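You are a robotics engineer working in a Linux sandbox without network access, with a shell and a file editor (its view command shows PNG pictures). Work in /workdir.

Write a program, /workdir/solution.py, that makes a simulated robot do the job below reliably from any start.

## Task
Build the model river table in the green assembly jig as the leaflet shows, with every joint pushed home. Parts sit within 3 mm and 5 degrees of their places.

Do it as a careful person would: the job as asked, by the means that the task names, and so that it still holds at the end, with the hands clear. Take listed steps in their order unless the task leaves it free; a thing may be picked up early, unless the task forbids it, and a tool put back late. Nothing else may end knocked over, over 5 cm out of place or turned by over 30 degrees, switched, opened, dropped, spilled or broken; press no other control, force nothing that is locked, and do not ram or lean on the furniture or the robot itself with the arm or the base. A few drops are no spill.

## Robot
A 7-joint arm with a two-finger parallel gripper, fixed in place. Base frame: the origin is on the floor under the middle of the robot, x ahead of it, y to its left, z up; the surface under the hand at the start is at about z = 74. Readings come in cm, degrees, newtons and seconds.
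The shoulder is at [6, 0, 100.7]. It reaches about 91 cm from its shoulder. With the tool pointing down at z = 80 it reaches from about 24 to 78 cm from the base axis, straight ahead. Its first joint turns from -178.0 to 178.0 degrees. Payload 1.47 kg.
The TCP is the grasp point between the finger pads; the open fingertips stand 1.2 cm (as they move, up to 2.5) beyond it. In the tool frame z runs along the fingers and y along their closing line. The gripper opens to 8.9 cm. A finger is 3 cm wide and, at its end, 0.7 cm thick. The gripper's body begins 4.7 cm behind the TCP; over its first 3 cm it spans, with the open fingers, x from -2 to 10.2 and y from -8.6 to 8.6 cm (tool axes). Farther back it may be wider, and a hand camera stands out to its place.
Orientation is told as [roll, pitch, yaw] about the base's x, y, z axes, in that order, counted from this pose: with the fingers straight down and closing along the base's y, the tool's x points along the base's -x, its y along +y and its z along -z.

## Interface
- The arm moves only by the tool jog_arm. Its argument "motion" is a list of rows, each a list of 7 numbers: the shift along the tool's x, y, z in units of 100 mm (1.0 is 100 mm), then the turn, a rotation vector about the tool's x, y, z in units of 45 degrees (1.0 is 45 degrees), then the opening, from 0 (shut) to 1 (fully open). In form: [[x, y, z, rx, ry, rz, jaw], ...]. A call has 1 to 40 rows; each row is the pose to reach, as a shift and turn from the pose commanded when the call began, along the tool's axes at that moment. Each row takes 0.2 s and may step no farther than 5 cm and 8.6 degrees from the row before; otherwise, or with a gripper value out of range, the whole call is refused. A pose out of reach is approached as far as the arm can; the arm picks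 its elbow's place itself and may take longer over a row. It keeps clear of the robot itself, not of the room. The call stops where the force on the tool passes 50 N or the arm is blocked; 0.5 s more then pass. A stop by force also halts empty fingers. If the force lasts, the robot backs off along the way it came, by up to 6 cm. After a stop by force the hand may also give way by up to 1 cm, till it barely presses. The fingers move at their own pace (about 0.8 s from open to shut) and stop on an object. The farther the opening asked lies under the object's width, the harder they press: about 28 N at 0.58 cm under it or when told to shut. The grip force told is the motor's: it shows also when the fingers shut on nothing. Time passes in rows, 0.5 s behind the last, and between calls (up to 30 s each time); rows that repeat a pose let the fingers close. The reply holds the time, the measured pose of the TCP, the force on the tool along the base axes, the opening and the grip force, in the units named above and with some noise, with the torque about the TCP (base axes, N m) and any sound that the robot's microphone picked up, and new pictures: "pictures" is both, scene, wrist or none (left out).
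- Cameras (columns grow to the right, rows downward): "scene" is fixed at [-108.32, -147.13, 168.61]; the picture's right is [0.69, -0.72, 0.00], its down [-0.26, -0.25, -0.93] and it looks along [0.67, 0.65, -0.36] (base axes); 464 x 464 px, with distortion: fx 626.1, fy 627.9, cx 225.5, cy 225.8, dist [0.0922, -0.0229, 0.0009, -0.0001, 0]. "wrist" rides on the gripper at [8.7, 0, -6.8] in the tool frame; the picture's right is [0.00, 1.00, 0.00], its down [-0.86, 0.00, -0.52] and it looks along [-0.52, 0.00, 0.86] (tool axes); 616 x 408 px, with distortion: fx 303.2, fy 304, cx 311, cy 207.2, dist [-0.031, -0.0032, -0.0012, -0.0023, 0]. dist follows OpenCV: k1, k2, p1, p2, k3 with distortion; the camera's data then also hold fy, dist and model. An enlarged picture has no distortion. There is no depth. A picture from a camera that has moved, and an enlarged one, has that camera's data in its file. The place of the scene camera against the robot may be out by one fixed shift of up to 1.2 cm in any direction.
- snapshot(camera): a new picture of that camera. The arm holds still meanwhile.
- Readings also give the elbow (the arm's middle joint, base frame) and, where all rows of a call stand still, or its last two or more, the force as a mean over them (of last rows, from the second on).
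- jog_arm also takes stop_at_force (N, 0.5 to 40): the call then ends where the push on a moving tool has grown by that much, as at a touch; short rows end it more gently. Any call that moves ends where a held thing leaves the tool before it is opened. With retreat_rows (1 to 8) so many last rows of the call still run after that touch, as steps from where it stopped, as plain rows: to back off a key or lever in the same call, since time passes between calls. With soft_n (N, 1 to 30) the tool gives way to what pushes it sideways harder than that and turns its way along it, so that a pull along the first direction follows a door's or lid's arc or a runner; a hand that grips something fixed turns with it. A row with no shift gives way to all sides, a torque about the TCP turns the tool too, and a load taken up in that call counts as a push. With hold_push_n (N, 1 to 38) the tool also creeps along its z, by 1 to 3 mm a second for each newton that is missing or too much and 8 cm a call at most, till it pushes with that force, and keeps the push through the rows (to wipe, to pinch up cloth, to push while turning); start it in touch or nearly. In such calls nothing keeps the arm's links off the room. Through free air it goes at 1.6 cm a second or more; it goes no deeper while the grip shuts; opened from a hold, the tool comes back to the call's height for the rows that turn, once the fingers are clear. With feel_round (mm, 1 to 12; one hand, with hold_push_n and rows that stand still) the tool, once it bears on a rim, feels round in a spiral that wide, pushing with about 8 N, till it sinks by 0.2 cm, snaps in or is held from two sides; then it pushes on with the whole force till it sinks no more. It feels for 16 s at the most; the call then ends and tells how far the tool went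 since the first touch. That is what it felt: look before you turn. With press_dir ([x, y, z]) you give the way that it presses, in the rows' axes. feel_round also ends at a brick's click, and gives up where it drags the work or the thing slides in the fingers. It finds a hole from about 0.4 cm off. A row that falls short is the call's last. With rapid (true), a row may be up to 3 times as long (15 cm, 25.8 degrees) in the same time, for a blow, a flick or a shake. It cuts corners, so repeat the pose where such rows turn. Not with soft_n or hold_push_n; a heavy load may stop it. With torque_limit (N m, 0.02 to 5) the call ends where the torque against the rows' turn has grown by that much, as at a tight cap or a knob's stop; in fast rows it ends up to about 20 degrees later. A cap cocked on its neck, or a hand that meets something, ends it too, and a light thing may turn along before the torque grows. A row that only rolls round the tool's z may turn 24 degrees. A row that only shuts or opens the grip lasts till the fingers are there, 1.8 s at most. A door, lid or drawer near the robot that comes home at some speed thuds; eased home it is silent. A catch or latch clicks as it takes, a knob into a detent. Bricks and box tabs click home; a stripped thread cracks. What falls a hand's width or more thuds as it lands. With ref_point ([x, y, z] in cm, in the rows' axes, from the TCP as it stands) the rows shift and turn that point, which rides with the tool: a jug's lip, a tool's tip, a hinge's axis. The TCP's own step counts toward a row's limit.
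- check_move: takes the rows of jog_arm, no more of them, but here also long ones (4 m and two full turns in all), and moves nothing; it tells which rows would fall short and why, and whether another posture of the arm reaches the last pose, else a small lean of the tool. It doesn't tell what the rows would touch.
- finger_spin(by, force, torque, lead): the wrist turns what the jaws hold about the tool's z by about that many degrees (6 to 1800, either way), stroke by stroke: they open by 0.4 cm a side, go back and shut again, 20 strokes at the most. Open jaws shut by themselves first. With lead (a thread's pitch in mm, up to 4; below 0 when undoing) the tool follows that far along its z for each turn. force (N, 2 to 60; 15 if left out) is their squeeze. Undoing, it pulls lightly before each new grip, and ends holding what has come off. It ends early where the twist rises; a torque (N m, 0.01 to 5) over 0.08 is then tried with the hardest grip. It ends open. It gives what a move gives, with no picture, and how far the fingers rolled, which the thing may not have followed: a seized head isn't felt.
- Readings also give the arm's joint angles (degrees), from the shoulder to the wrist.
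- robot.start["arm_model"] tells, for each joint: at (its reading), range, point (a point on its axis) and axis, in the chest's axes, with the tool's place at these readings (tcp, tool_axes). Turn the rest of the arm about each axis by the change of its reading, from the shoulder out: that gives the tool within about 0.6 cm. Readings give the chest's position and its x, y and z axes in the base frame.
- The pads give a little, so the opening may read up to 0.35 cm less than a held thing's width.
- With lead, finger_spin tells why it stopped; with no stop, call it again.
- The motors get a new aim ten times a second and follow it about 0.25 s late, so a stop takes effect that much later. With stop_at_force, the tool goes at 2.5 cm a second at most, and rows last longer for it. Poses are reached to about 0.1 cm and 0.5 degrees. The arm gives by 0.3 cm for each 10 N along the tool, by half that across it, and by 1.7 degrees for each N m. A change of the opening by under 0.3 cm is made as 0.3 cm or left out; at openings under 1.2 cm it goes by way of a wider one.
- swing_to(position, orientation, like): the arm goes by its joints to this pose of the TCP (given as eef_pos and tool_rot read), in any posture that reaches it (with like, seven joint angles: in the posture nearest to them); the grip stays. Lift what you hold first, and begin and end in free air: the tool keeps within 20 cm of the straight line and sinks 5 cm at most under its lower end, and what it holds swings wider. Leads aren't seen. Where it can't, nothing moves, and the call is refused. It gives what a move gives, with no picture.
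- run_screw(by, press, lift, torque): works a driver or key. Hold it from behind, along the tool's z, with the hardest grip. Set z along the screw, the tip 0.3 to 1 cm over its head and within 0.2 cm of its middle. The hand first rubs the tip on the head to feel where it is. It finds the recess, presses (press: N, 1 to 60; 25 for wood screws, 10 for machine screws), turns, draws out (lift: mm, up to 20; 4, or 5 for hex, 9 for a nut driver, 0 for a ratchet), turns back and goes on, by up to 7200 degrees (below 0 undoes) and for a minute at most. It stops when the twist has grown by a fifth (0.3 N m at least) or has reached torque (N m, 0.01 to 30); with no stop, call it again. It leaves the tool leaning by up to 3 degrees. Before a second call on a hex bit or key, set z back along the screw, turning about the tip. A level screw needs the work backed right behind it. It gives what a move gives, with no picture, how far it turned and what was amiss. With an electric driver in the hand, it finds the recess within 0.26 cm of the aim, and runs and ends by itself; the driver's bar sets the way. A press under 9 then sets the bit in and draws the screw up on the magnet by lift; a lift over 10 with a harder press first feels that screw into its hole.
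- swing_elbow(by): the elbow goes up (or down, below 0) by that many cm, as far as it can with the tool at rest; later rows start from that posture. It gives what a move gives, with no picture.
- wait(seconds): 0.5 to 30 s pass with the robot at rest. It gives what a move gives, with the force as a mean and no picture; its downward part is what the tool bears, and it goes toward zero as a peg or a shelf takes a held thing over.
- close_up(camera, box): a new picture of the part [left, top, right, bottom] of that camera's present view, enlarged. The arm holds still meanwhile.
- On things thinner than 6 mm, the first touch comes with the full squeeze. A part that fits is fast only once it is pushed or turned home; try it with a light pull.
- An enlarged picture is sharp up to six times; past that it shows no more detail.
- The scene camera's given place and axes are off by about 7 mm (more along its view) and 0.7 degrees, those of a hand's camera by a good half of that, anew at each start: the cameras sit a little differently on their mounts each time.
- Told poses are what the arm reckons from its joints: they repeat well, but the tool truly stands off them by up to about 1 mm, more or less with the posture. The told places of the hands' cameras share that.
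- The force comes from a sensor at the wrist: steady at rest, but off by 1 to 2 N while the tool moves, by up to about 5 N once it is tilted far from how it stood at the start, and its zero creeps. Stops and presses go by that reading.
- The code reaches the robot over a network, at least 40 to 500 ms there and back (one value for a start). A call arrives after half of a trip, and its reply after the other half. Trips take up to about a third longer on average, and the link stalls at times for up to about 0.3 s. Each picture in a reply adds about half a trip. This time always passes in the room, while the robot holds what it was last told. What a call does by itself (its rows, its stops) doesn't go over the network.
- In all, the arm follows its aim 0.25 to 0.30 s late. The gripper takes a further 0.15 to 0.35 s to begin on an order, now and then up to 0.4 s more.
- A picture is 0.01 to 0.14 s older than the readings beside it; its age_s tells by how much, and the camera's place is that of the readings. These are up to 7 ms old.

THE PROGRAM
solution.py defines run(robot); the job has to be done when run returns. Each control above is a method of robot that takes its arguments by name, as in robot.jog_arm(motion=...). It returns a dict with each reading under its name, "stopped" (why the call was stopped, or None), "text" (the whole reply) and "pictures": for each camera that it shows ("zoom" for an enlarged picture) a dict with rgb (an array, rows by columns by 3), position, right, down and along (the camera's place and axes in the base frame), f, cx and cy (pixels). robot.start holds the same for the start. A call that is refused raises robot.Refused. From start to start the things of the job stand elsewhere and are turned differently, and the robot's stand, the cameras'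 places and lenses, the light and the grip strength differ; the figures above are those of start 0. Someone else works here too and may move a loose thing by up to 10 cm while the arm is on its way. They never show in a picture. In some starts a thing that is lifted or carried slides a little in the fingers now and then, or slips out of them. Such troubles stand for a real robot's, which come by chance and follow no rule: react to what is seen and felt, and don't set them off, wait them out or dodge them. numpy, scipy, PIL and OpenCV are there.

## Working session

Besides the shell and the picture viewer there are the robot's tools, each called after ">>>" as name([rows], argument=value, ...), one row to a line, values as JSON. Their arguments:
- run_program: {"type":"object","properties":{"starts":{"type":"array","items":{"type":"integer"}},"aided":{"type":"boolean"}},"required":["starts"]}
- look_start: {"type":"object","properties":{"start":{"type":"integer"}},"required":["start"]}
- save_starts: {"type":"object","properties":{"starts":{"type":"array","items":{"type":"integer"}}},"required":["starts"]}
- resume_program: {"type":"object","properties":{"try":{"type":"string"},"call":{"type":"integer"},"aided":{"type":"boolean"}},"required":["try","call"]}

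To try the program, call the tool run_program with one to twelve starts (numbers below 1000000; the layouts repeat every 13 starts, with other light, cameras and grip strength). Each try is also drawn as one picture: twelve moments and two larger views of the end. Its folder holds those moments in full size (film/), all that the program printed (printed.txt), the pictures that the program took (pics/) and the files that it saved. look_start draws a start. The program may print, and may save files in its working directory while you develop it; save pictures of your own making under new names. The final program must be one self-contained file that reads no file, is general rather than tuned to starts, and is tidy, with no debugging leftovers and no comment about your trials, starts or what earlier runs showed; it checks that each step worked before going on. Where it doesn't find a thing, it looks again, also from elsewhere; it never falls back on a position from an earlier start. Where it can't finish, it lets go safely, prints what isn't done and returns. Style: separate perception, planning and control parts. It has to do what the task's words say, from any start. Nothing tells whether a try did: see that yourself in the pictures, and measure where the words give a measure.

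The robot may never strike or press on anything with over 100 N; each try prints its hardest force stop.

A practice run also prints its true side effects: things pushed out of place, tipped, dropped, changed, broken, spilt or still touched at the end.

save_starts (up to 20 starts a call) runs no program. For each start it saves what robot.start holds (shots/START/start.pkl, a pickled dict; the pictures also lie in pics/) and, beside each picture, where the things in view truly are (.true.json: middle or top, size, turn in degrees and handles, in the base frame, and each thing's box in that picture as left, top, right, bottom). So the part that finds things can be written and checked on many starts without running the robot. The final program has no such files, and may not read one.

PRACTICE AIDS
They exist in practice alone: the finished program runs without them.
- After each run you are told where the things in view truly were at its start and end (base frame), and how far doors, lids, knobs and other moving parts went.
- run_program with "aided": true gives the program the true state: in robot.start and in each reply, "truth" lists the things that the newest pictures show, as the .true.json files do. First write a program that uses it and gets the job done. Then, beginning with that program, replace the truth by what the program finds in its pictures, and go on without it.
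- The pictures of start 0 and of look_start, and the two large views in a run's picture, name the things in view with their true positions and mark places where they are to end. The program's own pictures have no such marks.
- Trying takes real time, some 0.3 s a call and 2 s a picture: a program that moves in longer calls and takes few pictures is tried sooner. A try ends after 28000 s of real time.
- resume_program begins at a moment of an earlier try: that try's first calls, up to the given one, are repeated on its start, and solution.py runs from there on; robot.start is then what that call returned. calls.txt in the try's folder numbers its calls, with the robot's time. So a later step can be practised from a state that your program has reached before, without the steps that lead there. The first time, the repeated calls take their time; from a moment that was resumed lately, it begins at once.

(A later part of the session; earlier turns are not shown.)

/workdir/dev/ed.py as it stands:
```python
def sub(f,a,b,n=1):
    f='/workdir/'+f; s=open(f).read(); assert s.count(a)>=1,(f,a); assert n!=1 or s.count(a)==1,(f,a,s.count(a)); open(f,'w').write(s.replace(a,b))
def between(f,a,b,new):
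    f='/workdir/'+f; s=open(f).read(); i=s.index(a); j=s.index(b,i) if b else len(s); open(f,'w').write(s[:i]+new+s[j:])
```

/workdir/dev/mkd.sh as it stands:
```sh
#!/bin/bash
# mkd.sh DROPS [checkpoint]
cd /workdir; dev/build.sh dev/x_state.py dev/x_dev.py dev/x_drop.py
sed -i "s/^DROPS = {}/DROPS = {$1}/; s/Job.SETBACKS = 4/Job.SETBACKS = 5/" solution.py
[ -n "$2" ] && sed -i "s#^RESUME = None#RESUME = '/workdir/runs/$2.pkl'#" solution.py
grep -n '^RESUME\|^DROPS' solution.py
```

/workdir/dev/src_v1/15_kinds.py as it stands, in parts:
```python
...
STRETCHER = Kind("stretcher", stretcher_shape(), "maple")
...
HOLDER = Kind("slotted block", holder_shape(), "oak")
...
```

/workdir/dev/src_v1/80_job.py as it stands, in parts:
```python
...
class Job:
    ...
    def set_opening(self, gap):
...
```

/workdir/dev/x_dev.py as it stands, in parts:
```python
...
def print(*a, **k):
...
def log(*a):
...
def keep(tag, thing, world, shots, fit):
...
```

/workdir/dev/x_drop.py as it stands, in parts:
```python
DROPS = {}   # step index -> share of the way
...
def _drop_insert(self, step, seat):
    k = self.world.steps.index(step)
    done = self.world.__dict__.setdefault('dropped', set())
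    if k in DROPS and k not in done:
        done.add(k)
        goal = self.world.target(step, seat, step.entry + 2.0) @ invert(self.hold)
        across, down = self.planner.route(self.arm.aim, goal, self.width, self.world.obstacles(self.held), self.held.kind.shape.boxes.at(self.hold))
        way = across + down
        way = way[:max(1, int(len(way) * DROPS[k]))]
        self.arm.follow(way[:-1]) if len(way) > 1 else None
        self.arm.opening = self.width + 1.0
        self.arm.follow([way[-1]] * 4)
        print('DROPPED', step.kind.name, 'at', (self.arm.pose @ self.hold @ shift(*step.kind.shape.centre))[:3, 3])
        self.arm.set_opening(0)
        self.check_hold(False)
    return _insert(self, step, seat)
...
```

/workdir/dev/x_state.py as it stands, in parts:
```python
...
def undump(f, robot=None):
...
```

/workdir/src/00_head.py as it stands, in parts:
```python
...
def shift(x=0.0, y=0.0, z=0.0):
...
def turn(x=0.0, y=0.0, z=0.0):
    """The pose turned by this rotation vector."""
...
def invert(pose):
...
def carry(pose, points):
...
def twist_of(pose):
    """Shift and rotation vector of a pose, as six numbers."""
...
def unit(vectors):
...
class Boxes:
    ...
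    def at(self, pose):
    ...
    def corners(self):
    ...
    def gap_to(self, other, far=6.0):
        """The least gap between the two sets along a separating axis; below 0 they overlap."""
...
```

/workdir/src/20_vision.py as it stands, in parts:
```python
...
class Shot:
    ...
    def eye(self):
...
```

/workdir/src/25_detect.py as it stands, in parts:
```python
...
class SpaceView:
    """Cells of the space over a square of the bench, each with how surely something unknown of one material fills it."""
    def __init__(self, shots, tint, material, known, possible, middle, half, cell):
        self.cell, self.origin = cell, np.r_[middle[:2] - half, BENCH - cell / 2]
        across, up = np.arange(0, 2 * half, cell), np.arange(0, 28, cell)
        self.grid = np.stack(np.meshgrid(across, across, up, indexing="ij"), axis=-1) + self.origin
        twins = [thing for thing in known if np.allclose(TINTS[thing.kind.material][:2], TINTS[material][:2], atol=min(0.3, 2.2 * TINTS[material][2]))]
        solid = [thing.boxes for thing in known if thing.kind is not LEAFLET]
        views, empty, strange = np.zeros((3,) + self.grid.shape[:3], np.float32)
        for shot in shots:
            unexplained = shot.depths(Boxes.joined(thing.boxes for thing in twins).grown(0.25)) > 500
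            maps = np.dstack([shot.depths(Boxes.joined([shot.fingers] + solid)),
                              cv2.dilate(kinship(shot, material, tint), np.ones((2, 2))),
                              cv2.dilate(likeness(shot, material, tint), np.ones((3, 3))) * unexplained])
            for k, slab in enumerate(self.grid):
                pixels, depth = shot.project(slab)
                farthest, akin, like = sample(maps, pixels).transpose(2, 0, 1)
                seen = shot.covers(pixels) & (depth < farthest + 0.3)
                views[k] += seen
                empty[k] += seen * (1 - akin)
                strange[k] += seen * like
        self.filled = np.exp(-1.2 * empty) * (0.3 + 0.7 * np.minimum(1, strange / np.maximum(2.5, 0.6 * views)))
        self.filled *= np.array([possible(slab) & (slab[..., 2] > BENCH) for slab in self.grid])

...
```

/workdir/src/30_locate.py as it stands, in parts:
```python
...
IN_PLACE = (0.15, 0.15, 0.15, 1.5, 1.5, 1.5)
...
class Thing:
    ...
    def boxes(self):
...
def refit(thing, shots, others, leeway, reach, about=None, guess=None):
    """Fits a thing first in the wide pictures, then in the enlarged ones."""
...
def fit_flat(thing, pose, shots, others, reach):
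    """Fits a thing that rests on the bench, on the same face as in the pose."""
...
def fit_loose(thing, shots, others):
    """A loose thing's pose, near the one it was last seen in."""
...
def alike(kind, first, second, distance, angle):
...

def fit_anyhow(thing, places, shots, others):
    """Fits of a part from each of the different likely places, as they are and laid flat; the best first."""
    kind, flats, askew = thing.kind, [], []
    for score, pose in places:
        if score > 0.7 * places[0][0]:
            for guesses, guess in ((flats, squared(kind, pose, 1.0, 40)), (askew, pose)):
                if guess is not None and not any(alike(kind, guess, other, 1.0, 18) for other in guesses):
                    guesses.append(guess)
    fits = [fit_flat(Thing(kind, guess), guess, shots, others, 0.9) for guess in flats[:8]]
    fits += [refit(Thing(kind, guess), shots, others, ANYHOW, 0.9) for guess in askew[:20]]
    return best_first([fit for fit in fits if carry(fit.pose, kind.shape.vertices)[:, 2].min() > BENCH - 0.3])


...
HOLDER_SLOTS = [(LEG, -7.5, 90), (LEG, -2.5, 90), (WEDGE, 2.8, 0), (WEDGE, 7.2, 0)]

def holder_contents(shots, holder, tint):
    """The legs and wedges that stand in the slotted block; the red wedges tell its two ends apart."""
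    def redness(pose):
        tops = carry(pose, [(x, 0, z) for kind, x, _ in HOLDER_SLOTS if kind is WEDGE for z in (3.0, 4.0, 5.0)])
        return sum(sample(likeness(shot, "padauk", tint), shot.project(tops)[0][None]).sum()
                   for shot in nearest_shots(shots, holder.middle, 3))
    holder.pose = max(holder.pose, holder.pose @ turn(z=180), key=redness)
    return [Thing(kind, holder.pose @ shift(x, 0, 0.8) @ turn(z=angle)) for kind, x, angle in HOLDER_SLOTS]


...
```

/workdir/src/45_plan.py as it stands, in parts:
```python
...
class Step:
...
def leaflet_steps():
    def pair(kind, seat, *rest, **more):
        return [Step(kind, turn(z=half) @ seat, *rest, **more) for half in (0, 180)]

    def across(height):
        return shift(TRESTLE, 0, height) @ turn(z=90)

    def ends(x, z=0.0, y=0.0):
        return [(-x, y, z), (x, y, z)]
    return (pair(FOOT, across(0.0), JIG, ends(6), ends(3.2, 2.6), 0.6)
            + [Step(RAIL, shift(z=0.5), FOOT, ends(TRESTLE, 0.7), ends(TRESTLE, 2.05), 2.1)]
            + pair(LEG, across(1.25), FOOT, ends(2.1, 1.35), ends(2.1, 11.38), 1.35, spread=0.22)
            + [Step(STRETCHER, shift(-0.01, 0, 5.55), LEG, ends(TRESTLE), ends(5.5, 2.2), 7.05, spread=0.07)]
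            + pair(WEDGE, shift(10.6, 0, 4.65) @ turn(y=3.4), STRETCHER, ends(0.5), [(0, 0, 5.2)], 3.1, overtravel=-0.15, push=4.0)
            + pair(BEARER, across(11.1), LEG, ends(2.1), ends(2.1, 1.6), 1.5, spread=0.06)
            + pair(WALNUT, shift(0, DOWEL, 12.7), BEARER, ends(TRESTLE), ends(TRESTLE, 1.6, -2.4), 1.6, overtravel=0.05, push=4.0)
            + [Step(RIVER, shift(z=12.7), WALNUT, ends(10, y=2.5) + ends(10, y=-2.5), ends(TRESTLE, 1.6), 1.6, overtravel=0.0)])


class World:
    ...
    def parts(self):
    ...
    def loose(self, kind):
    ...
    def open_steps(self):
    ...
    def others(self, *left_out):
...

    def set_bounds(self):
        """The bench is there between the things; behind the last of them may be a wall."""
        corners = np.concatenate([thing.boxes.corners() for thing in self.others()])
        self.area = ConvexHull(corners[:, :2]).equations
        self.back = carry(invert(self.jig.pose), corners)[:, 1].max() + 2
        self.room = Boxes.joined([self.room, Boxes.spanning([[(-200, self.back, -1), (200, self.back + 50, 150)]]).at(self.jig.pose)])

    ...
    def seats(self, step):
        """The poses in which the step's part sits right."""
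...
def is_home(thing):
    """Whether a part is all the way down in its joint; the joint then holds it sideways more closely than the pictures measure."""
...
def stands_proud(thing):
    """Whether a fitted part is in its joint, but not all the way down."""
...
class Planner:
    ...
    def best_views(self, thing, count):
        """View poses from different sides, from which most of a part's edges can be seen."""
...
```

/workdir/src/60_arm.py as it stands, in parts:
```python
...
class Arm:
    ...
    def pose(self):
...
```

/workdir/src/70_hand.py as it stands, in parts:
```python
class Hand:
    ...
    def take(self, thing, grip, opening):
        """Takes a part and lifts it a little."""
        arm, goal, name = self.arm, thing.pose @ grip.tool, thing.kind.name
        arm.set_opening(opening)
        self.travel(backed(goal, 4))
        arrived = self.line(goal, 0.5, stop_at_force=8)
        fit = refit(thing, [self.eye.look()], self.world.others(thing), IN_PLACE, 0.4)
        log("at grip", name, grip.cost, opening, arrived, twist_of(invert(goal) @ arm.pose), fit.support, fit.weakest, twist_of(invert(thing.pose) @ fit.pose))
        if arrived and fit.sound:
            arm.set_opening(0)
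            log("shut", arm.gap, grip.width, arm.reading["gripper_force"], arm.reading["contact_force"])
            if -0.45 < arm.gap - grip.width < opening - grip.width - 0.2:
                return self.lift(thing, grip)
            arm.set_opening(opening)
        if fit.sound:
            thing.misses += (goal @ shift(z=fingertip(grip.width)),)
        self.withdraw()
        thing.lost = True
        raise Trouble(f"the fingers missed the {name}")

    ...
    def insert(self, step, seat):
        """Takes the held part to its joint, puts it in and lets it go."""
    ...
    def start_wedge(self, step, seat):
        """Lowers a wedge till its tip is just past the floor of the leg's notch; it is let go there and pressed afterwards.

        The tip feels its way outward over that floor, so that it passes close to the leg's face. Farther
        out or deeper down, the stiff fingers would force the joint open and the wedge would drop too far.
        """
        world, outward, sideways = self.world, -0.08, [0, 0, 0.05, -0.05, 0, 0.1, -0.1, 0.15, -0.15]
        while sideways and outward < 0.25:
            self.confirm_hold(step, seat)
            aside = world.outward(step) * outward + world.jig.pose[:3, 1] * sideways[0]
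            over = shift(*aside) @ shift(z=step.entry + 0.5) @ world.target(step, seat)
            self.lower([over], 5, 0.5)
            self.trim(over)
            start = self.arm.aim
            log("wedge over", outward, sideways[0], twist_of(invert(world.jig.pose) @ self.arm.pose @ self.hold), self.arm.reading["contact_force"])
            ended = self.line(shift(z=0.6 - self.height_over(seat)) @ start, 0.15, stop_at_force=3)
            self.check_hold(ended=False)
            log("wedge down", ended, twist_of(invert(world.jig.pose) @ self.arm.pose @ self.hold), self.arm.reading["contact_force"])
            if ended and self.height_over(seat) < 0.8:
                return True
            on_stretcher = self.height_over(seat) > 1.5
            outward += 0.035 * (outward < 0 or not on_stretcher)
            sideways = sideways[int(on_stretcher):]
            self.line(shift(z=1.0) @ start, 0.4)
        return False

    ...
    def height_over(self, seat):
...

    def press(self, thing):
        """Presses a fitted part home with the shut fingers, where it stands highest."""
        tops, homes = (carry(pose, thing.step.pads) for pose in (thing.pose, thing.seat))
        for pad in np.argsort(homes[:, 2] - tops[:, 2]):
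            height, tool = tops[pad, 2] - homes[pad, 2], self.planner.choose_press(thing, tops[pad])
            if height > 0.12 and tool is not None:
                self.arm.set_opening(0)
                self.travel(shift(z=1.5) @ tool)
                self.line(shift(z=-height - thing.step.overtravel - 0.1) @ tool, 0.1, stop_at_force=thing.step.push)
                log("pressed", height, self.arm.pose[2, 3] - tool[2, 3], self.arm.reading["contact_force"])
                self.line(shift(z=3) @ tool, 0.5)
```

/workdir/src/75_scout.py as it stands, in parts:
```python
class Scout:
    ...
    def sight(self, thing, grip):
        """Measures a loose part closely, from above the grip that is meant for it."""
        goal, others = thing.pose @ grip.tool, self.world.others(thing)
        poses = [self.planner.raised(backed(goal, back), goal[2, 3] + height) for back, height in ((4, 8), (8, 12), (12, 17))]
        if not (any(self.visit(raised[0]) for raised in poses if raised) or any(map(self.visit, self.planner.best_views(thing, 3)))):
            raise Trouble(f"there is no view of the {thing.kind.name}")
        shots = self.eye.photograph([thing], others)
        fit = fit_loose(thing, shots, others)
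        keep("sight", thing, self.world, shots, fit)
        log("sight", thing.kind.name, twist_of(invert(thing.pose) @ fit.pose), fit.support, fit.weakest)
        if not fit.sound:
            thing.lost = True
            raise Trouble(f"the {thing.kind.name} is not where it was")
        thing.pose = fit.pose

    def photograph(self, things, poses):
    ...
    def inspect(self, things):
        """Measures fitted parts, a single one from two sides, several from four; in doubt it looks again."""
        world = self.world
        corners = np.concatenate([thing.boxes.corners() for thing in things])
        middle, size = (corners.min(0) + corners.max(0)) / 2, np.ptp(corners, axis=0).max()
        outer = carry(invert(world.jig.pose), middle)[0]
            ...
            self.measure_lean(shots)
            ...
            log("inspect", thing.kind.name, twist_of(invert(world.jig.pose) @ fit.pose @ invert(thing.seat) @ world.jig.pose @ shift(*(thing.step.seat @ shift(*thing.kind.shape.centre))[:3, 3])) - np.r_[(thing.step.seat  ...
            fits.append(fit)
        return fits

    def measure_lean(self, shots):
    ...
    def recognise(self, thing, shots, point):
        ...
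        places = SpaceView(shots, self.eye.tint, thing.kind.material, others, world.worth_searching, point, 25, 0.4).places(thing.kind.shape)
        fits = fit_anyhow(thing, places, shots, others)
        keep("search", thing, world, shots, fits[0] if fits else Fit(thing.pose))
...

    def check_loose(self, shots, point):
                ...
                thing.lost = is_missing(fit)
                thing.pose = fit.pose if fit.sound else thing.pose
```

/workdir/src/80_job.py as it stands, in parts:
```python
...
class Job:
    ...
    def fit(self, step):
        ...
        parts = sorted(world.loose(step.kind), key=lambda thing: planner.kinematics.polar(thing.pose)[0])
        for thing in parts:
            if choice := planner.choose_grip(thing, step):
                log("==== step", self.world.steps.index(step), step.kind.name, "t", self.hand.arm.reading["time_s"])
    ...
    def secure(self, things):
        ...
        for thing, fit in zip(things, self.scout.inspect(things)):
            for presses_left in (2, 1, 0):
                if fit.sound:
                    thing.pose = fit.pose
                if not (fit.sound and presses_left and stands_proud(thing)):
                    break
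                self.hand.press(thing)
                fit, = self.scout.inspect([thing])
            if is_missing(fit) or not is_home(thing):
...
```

```bash
cd /workdir; cat > /tmp/e1.py <<'E'
import sys; sys.path.insert(0,'dev')
from ed import *
sub('src/70_hand.py','''        if arrived and fit.sound:
            arm.set_opening(0)''','''        if arrived and fit.support > 0.4:
            arm.set_opening(0)''')
sub('src/70_hand.py','''        if fit.sound:
            thing.misses +=''','''        if fit.support > 0.4:
            thing.misses +=''')
sub('src/70_hand.py','ended and self.height_over(seat) < 0.8','ended and self.height_over(seat) < 0.7')
sub('src/70_hand.py','shift(z=0.6 - self.height_over(seat))','shift(z=0.5 - self.height_over(seat))')
sub('src/70_hand.py','self.height_over(seat) > 1.5','self.height_over(seat) > 1.4')
sub('src/45_plan.py','shift(10.6, 0, 4.65) @ turn(y=3.4), STRETCHER, ends(0.5), [(0, 0, 5.2)], 3.1, overtravel=-0.15','shift(10.6, 0, 4.75) @ turn(y=3.4), STRETCHER, ends(0.5), [(0, 0, 5.2)], 3.0, overtravel=-0.18')
sub('src/70_hand.py','def press(self, thing):','def press(self, thing, force):')
sub('src/70_hand.py','0.1, stop_at_force=thing.step.push)','0.1, stop_at_force=force)')
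sub('src/80_job.py','''            for presses_left in (2, 1, 0):
                if fit.sound:
                    thing.pose = fit.pose
                if not (fit.sound and presses_left and stands_proud(thing)):
                    break
                self.hand.press(thing)
''','''            for effort in (1, 1, 1.5, 2, 2.5):
                if not (fit.sound and stands_proud(thing)) or (effort > 1 and is_home(thing)):
                    break
                self.hand.press(thing, effort * thing.step.push)
''')
sub('src/75_scout.py','''            fits.append(fit)
        return fits
''','''            thing.pose = fit.pose if fit.sound else thing.pose
            fits.append(fit)
        return fits
''')
sub('src/75_scout.py','''        fit = fit_loose(thing, shots, others)
        keep("sight"''','''        fit = fit_loose(thing, shots, others)
        if fit.support > 0.3 and (fit.support < 0.55 or fit.weakest < 0.4):
            log("doubt", thing.kind.name, twist_of(invert(thing.pose) @ fit.pose), fit.support, fit.weakest)
            shots += self.photograph([thing], self.planner.best_views(thing, 2))
            fit = fit_loose(thing, shots, others)
        keep("sight"''')
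sub('src/75_scout.py','from above the grip that is meant for it."""','from above the grip that is meant for it; in doubt also from elsewhere."""')
sub('src/80_job.py','''        for thing in parts:
            clasp = planner''','''        parts = world.blocking(step) or parts
        for thing in parts:
            clasp = planner''')
sub('src/45_plan.py','''    def set_bounds(self):''','''    def blocking(self, step):
        """The loose parts that lie where the step's part is to go."""
        seated = step.kind.shape.boxes.at(self.seats(step)[0])
        return [thing for thing in self.parts() if thing.seat is None and thing.boxes.gap_to(seated) < 0]

    def likely_poses(self, thing):
        """Where a lost thing was last, and the empty slots and seats into which it may have dropped."""
        poses = [thing.pose] + [self.seats(step)[0] for step in self.open_steps() if step.kind is thing.kind]
        poses += [part.pose for holder in self.loose(HOLDER) for part in slotted(holder) if part.kind is thing.kind]
        return [pose for pose in poses if not any(other.kind is thing.kind and alike(thing.kind, pose, other.pose, 1.0, 18) for other in self.others(thing))]

    def set_bounds(self):''')
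sub('src/30_locate.py','''    return [Thing(kind, holder.pose @ shift(x, 0, 0.8) @ turn(z=angle)) for kind, x, angle in HOLDER_SLOTS]
''','''    return slotted(holder)
''')
sub('src/30_locate.py','''def holder_contents(''','''def slotted(holder):
    return [Thing(kind, holder.pose @ shift(x, 0, 0.8) @ turn(z=angle)) for kind, x, angle in HOLDER_SLOTS]


def holder_contents(''')
sub('src/30_locate.py','''def fit_anyhow(thing, places, shots, others):
    """Fits of a part from each of the different likely places, as they are and laid flat; the best first."""''','''def fit_anyhow(thing, poses, places, shots, others):
    """Fits of a part from the poses, and from each of the different good places as it is and laid flat; the best first."""''')
sub('src/30_locate.py','''    fits = [fit_flat(Thing(kind, guess), guess''','''    fits = [fit_loose(Thing(kind, pose), shots, others) for pose in poses]
    fits += [fit_flat(Thing(kind, guess), guess''')
sub('src/75_scout.py','fit_anyhow(thing, places, shots, others)','fit_anyhow(thing, world.likely_poses(thing), places, shots, others)')
sub('src/25_detect.py','''        self.filled *= np.array([possible''','''        bulk = ndimage.uniform_filter((self.filled > 0.45).astype(np.float32), int(9 / cell), mode="nearest")
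        self.filled *= np.clip((0.45 - bulk) / 0.15, 0, 1)      # far more than a part fills: a wall or the floor
        self.filled *= np.array([possible''')
E
python3 /tmp/e1.py; grep -n "fit_anyhow" dev/*.py | head; cd dev; cat > t.py <<'E'
from show import *
import os
files=sorted(f for f in glob.glob('/workdir/runs/03[0-8]*/k*_search_*'))
sel=[f for f in files if not ('038_start31' in f and int(os.path.basename(f)[1:4])>9)]
for f in sel[int(sys.argv[1])::2]:
    try: d=undump(f)
    except Exception as e: print(f[14:],'ERR',e); continue
    t,w,shots=d['thing'],d['world'],d['shots']
    if not shots: continue
    if getattr(w,'back',None) is None: w.back=carry(invert(w.jig.pose),np.concatenate([x.boxes.corners() for x in w.others()]))[:,1].max()+2
    tint=undump(sorted(glob.glob(os.path.dirname(f)+'/c*.pkl'))[0]).hand.eye.tint
    A=sum(np.eye(3)-np.outer(r,r) for r in [s.pose[:3,:3]@unit(np.array([0,-.08,1])) for s in shots]); b=sum((np.eye(3)-np.outer(r,r))@s.eye for s,r in [(s,s.pose[:3,:3]@unit(np.array([0,-.08,1]))) for s in shots])
    point=np.linalg.solve(A,b); others=w.others(t); t0=time.time()
    places=SpaceView(shots,tint,t.kind.material,others,w.worth_searching,point,25,0.4).places(t.kind.shape)
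    fits=fit_anyhow(t,w.likely_poses(t),places,shots,others)
    old=refit(Thing(t.kind,d['pose']),shots,others,IN_PLACE,0.2)
    c=lambda p:carry(p,t.kind.shape.centre).round(1)
    print(f[14:],'place',places and round(float(places[0][0]),2),places and c(places[0][1]),'fit',fits and (round(float(fits[0].support),2),c(fits[0].pose)),'old',round(float(old.support),2),c(d['pose']),round(time.time()-t0),flush=True)
E
(python3 t.py 0 > /tmp/o0 2>&1 & python3 t.py 1 > /tmp/o1 2>&1; wait); sort /tmp/o0 /tmp/o1 | sed 's/array//g'
```

```text
dev/t31.py:10:    for f in fit_anyhow(t,pl,sh,oth)[:8]: print('   ',round(f.support,2),round(f.weakest,2),round(f.seen,1),carry(f.pose,t.kind.shape.centre),f.pose[2,:3])
030_start17/k003_search_bearer.pkl place 0.95 [52.8 43.1 76.5] fit (0.66, ([52.8, 43.1, 76.1])) old 0.65 [52.8 43.1 76.1] 15
030_start17/k044_search_leg.pkl place 0.55 [66.8 26.1 82.8] fit (0.71, ([66.7, 26. , 80.4])) old 0.71 [66.7 26.  80.4] 9
030_start17/k052_search_leg.pkl place 0.95 [57.7 14.2 78.1] fit (0.73, ([57.7, 14. , 77.8])) old 0.74 [57.7 14.  77.8] 10
030_start17/k060_search_leg.pkl place 0.69 [62.1 12.9 75.8] fit (0.72, ([62.1, 13.3, 74.5])) old 0.72 [62.1 13.3 74.5] 15
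033_start16/k022_search_leg.pkl place 0.78 [57.8 37.8 76.3] fit (0.79, ([57.9, 37.9, 75.2])) old 0.79 [57.9 37.9 75.2] 16
033_start16/k029_search_leg.pkl place 0.73 [58.1 37.7 76.3] fit (0.76, ([58. , 37.8, 75.3])) old 0.76 [58.  37.8 75.3] 13
033_start16/k032_search_leg.pkl place 0.68 [56.5 36.3 77.7] fit (0.75, ([58.1, 37.6, 75.3])) old 0.75 [58.1 37.6 75.3] 14
033_start18/k074_search_bearer.pkl place 0.93 [71.5 -4.  75.9] fit (0.77, ([71.5, -4.3, 75.3])) old 0.77 [71.5 -4.3 75.3] 15
034_start16/k002_search_leg.pkl place 0.7 [55.9 37.1 77.7] fit (0.74, ([57.3, 38.4, 75.2])) old 0.74 [57.3 38.4 75.2] 12
034_start16/k081_search_river.pkl place 0.72 [27.6 52.4 76.3] fit (0.92, ([26.9, 52.4, 74.7])) old 0.92 [26.9 52.4 74.7] 13
036_start22/k003_search_walnuthalf.pkl place 0.49 [46.2 26.4 77.4] fit (0.41, ([48.2, 26.1, 77.6])) old 0.77 [47.9 25.5 74.7] 21
036_start22/k024_search_walnuthalf.pkl place 0.44 [36.  15.  79.2] fit (0.37, ([37.2, 16.5, 78.1])) old 0.78 [37.3 15.3 74.7] 23
036_start22/k047_search_river.pkl place 0.95 [52.4  9.1 90. ] fit (0.72, ([52.2,  9.2, 89.9])) old 0.72 [52.2  9.2 89.9] 15
037_start18/k001_search_foot.pkl place 0.65 [84.3 34.6 76.1] fit (0.76, ([84.7, 34.8, 75.1])) old 0.76 [84.7 34.8 75.1] 4
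037_start18/k003_search_bearer.pkl place 0.49 [72.4 46.3 80.4] fit (0.39, ([37.7, 24.1, 76.4])) old 0.0 [72.8 46.  78.5] 14
037_start18/k005_search_bearer.pkl place 0.94 [62.8 -0.5 75.9] fit (0.72, ([62.8, -0.4, 75.4])) old 0.72 [62.8 -0.4 75.4] 14
037_start18/k009_search_wedge.pkl place 0.83 [14.2 47.1 74.8] fit (0.8, ([14. , 47.2, 74.2])) old 0.79 [14.  47.2 74.2] 10
037_start18/k011_search_bearer.pkl place 0.94 [61.3 -1.1 75.9] fit (0.75, ([61.3, -1.4, 75.4])) old 0.75 [61.3 -1.4 75.4] 15
038_start26/k074_search_bearer.pkl place 0.94 [33.7 -7.3 75.9] fit (0.79, ([33.6, -7.5, 75.4])) old 0.79 [33.6 -7.5 75.4] 18
038_start26/k091_search_bearer.pkl place 0.94 [33.8  7.6 75.9] fit (0.81, ([33.9,  7.4, 75.4])) old 0.81 [33.9  7.4 75.4] 19
038_start26/k130_search_river.pkl place 0.95 [51.6 12.3 89.9] fit (0.79, ([51.5, 12.4, 89.9])) old 0.79 [51.5 12.4 89.9] 14
038_start26/k146_search_river.pkl place 0.9 [51.6  7.6 90.1] fit (0.81, ([51.4,  7.8, 89.9])) old 0.8 [51.4  7.8 89.9] 15
038_start30/k013_search_footrail.pkl place 0.94 [41.  28.3 75.3] fit (0.93, ([40.9, 28.4, 74.8])) old 0.93 [40.9 28.4 74.8] 20
038_start30/k099_search_walnuthalf.pkl place 0.48 [34.2 57.6 76.3] fit (0.73, ([33.4, 57.4, 74.6])) old 0.72 [33.4 57.4 74.6] 12
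038_start31/k006_search_leg.pkl place 0.49 [73.1 24.6 81.1] fit (0.65, ([72.8, 23.5, 80.4])) old 0.21 [95.2 45.7 80.3] 9
038_start31/k007_search_leg.pkl place 0.4 [14.3 64.9 77.1] fit (0.37, ([16.7, 65.6, 78.3])) old 0.28 [24.2 88.8 79.7] 10
038_start31/k008_search_leg.pkl place 0.34 [17.1 81.1 80.5] fit (0.22, ([14.2, 64.6, 75.4])) old 0.25 [27.1 89.2 79.7] 13
038_start31/k009_search_leg.pkl place 0.52 [38.1 51.4 93.7] fit (0.8, ([72.9, 23.4, 80.4])) old 0.26 [38.2 71.2 85.5] 8
038_start32/k007_search_foot.pkl place 0.96 [30.5 48.3 76.7] fit (0.67, ([30.5, 48.3, 76.1])) old 0.67 [30.5 48.3 76.1] 12
038_start33/k003_search_foot.pkl place 0.97 [ 42.1 -24.1  76.2] fit (0.76, ([ 42. , -24.1,  76. ])) old 0.76 [ 42.  -24.1  76. ] 11
038_start35/k064_search_bearer.pkl place 0.94 [ 39.9 -16.3  75.9] fit (0.82, ([ 39.8, -16. ,  75.4])) old 0.82 [ 39.8 -16.   75.4] 15
038_start36/k062_search_bearer.pkl place 0.93 [91.6  5.2 74.4] fit (0.73, ([91.8,  5.1, 75.4])) old 0.73 [91.8  5.1 75.4] 14
038_start37/k027_search_stretcher.pkl place 0.95 [28.6  3.9 75.5] fit (0.77, ([28.7,  3.9, 74.9])) old 0.76 [28.7  3.9 74.9] 12
038_start37/k055_search_wedge.pkl place 0.86 [ 57.3 -34.3  78.4] fit (0.53, ([ 57.3, -34.4,  77.3])) old 0.52 [ 57.2 -34.3  77.3] 6
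038_start37/k070_search_wedge.pkl place 0.73 [ 30.8 -37.5  76.7] fit (0.57, ([ 30.9, -37.7,  76.5])) old 0.6 [ 30.9 -37.7  76.4] 6
```

```bash
cd /workdir; cat > /tmp/e1.py <<'E'
import sys; sys.path.insert(0,'dev')
from ed import *
sub('src/25_detect.py','''        bulk = ndimage.uniform_filter((self.filled > 0.45).astype(np.float32), int(9 / cell), mode="nearest")
        self.filled *= np.clip((0.45 - bulk) / 0.15, 0, 1)      # far more than a part fills: a wall or the floor
''','''        span = int(4.5 / cell)
        above = ndimage.uniform_filter((self.filled > 0.45).astype(np.float32), 2 * span + 1, mode="nearest", origin=(0, 0, -span))
        self.filled *= np.clip((0.5 - above) / 0.15, 0, 1)      # no part fills so much; that is a wall or the floor
''')
E
python3 /tmp/e1.py; python3 -c "
from scipy import ndimage; import numpy as np
print(ndimage.uniform_filter(np.array([0,0,0,0,0,1.,0,0,0,0]),5,mode='nearest',origin=-2))"; cd dev
(python3 t.py 0 > /tmp/o0 2>&1 & python3 t.py 1 > /tmp/o1 2>&1; wait); sort /tmp/o0 /tmp/o1 | sed 's/array//g' | cut -c5-
```

```text
[0.  0.2 0.2 0.2 0.2 0.2 0.  0.  0.  0. ]
start17/k003_search_bearer.pkl place 0.95 [52.8 43.1 76.5] fit (0.66, ([52.8, 43.1, 76.1])) old 0.65 [52.8 43.1 76.1] 15
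start17/k044_search_leg.pkl place 0.55 [66.8 26.1 82.8] fit (0.71, ([66.7, 26. , 80.4])) old 0.71 [66.7 26.  80.4] 9
start17/k052_search_leg.pkl place 0.95 [57.7 14.2 78.1] fit (0.73, ([57.7, 14. , 77.8])) old 0.74 [57.7 14.  77.8] 11
start17/k060_search_leg.pkl place 0.94 [62.1 13.3 75. ] fit (0.72, ([62.1, 13.3, 74.5])) old 0.72 [62.1 13.3 74.5] 14
start16/k022_search_leg.pkl place 0.96 [57.9 38.  75.5] fit (0.79, ([57.9, 37.9, 75.2])) old 0.79 [57.9 37.9 75.2] 12
start16/k029_search_leg.pkl place 0.96 [58.  37.9 75.5] fit (0.76, ([58. , 37.8, 75.3])) old 0.76 [58.  37.8 75.3] 15
start16/k032_search_leg.pkl place 0.96 [58.1 37.7 75.4] fit (0.75, ([58.1, 37.6, 75.3])) old 0.75 [58.1 37.6 75.3] 16
start18/k074_search_bearer.pkl place 0.93 [71.5 -4.  75.8] fit (0.77, ([71.5, -4.3, 75.3])) old 0.77 [71.5 -4.3 75.3] 14
start16/k002_search_leg.pkl place 0.96 [57.3 38.5 75.4] fit (0.74, ([57.3, 38.4, 75.2])) old 0.74 [57.3 38.4 75.2] 13
start16/k081_search_river.pkl place 0.92 [27.1 52.4 75.3] fit (0.92, ([26.9, 52.4, 74.7])) old 0.92 [26.9 52.4 74.7] 13
start22/k003_search_walnuthalf.pkl place 0.96 [47.8 25.4 75.3] fit (0.77, ([47.9, 25.5, 74.7])) old 0.77 [47.9 25.5 74.7] 21
start22/k024_search_walnuthalf.pkl place 0.97 [37.2 15.1 75.3] fit (0.78, ([37.3, 15.2, 74.7])) old 0.78 [37.3 15.3 74.7] 23
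start22/k047_search_river.pkl place 0.95 [52.4  9.2 90. ] fit (0.73, ([52.2,  9.2, 89.9])) old 0.72 [52.2  9.2 89.9] 14
start18/k001_search_foot.pkl place 0.69 [84.5 34.8 75.8] fit (0.76, ([84.7, 34.8, 75.1])) old 0.76 [84.7 34.8 75.1] 4
start18/k003_search_bearer.pkl place 0.49 [72.4 46.3 80.4] fit (0.39, ([37.7, 24.1, 76.4])) old 0.0 [72.8 46.  78.5] 14
start18/k005_search_bearer.pkl place 0.94 [62.8 -0.5 75.9] fit (0.72, ([62.8, -0.4, 75.4])) old 0.72 [62.8 -0.4 75.4] 14
start18/k009_search_wedge.pkl place 0.83 [14.2 47.1 74.8] fit (0.8, ([14. , 47.2, 74.2])) old 0.79 [14.  47.2 74.2] 10
start18/k011_search_bearer.pkl place 0.94 [61.3 -1.1 75.9] fit (0.75, ([61.3, -1.4, 75.4])) old 0.75 [61.3 -1.4 75.4] 16
start26/k074_search_bearer.pkl place 0.95 [33.5 -7.7 75.9] fit (0.79, ([33.6, -7.5, 75.4])) old 0.79 [33.6 -7.5 75.4] 17
start26/k091_search_bearer.pkl place 0.94 [33.8  7.6 75.9] fit (0.81, ([33.9,  7.4, 75.4])) old 0.81 [33.9  7.4 75.4] 19
start26/k130_search_river.pkl place 0.95 [51.6 12.3 89.9] fit (0.79, ([51.5, 12.4, 89.9])) old 0.79 [51.5 12.4 89.9] 14
start26/k146_search_river.pkl place 0.9 [51.6  7.6 90.1] fit (0.81, ([51.4,  7.8, 89.9])) old 0.8 [51.4  7.8 89.9] 14
start30/k013_search_footrail.pkl place 0.94 [41.  28.3 75.3] fit (0.93, ([40.9, 28.4, 74.8])) old 0.93 [40.9 28.4 74.8] 20
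start30/k099_search_walnuthalf.pkl place 0.95 [33.6 57.7 75.2] fit (0.74, ([33.4, 57.4, 74.6])) old 0.72 [33.4 57.4 74.6] 20
start31/k006_search_leg.pkl place 0.49 [72.9 23.7 82.9] fit (0.65, ([72.8, 23.5, 80.4])) old 0.21 [95.2 45.7 80.3] 11
start31/k007_search_leg.pkl place 0.4 [14.2 64.9 77. ] fit (0.53, ([15.2, 62.9, 77.9])) old 0.28 [24.2 88.8 79.7] 8
start31/k008_search_leg.pkl place 0.35 [18.8 79.9 80.2] fit (0.18, ([13.9, 64.6, 74.7])) old 0.25 [27.1 89.2 79.7] 13
start31/k009_search_leg.pkl place 0.52 [38.  51.4 93.7] fit (0.8, ([72.9, 23.4, 80.4])) old 0.26 [38.2 71.2 85.5] 8
start32/k007_search_foot.pkl place 0.96 [30.5 48.3 76.7] fit (0.67, ([30.5, 48.3, 76.1])) old 0.67 [30.5 48.3 76.1] 12
start33/k003_search_foot.pkl place 0.97 [ 42.1 -24.1  76.2] fit (0.76, ([ 42. , -24.1,  76. ])) old 0.76 [ 42.  -24.1  76. ] 11
start35/k064_search_bearer.pkl place 0.94 [ 39.9 -16.3  75.9] fit (0.82, ([ 39.8, -16. ,  75.4])) old 0.82 [ 39.8 -16.   75.4] 15
start36/k062_search_bearer.pkl place 0.93 [91.6  5.2 74.4] fit (0.73, ([91.8,  5.1, 75.4])) old 0.73 [91.8  5.1 75.4] 14
start37/k027_search_stretcher.pkl place 0.95 [28.6  3.9 75.5] fit (0.77, ([28.7,  3.9, 74.9])) old 0.76 [28.7  3.9 74.9] 12
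start37/k055_search_wedge.pkl place 0.86 [ 57.3 -34.3  78.4] fit (0.53, ([ 57.3, -34.4,  77.3])) old 0.52 [ 57.2 -34.3  77.3] 6
start37/k070_search_wedge.pkl place 0.73 [ 30.8 -37.5  76.7] fit (0.57, ([ 30.9, -37.7,  76.5])) old 0.6 [ 30.9 -37.7  76.4] 5
```

```bash
cd /workdir; python3 - <<'E'
s=open('dev/x_drop.py').read()
s=s.replace('''    done = self.world.__dict__.setdefault('dropped', set())
''','''    done = self.world.__dict__.setdefault('dropped', set())
    if 'plan' not in self.world.__dict__:
        rng = np.random.default_rng(int(abs(self.eye.tint[0]) * 1e6))
        self.world.plan = dict(DROPS) or {int(rng.choice([6, 7])): float(rng.choice([0.1, 0.2, 0.3, 0.45, 0.6])), int(rng.choice([1, 2, 3, 4, 5, 8, 9, 10, 11, 12])): float(rng.uniform(0.05, 0.6))}
        print('RESULT plan', self.world.plan)
    DROPS.update(self.world.plan)
''').replace("print('DROPPED'","print('RESULT DROPPED'")
open('dev/x_drop.py','w').write(s)
E
dev/mkd.sh ""; python3 -c "import ast;ast.parse(open('solution.py').read())"; cd dev; timeout 500 python3 plansim.py 5 11 2>&1 | tail -8 | cut -c1-200
```

```text
2541 solution.py
2504:RESUME = None
2518:DROPS = {}   # step index -> share of the way
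5 True [('foot', 1), ('leg', 1), ('leg', 1)] 72
11 True [] 12
```

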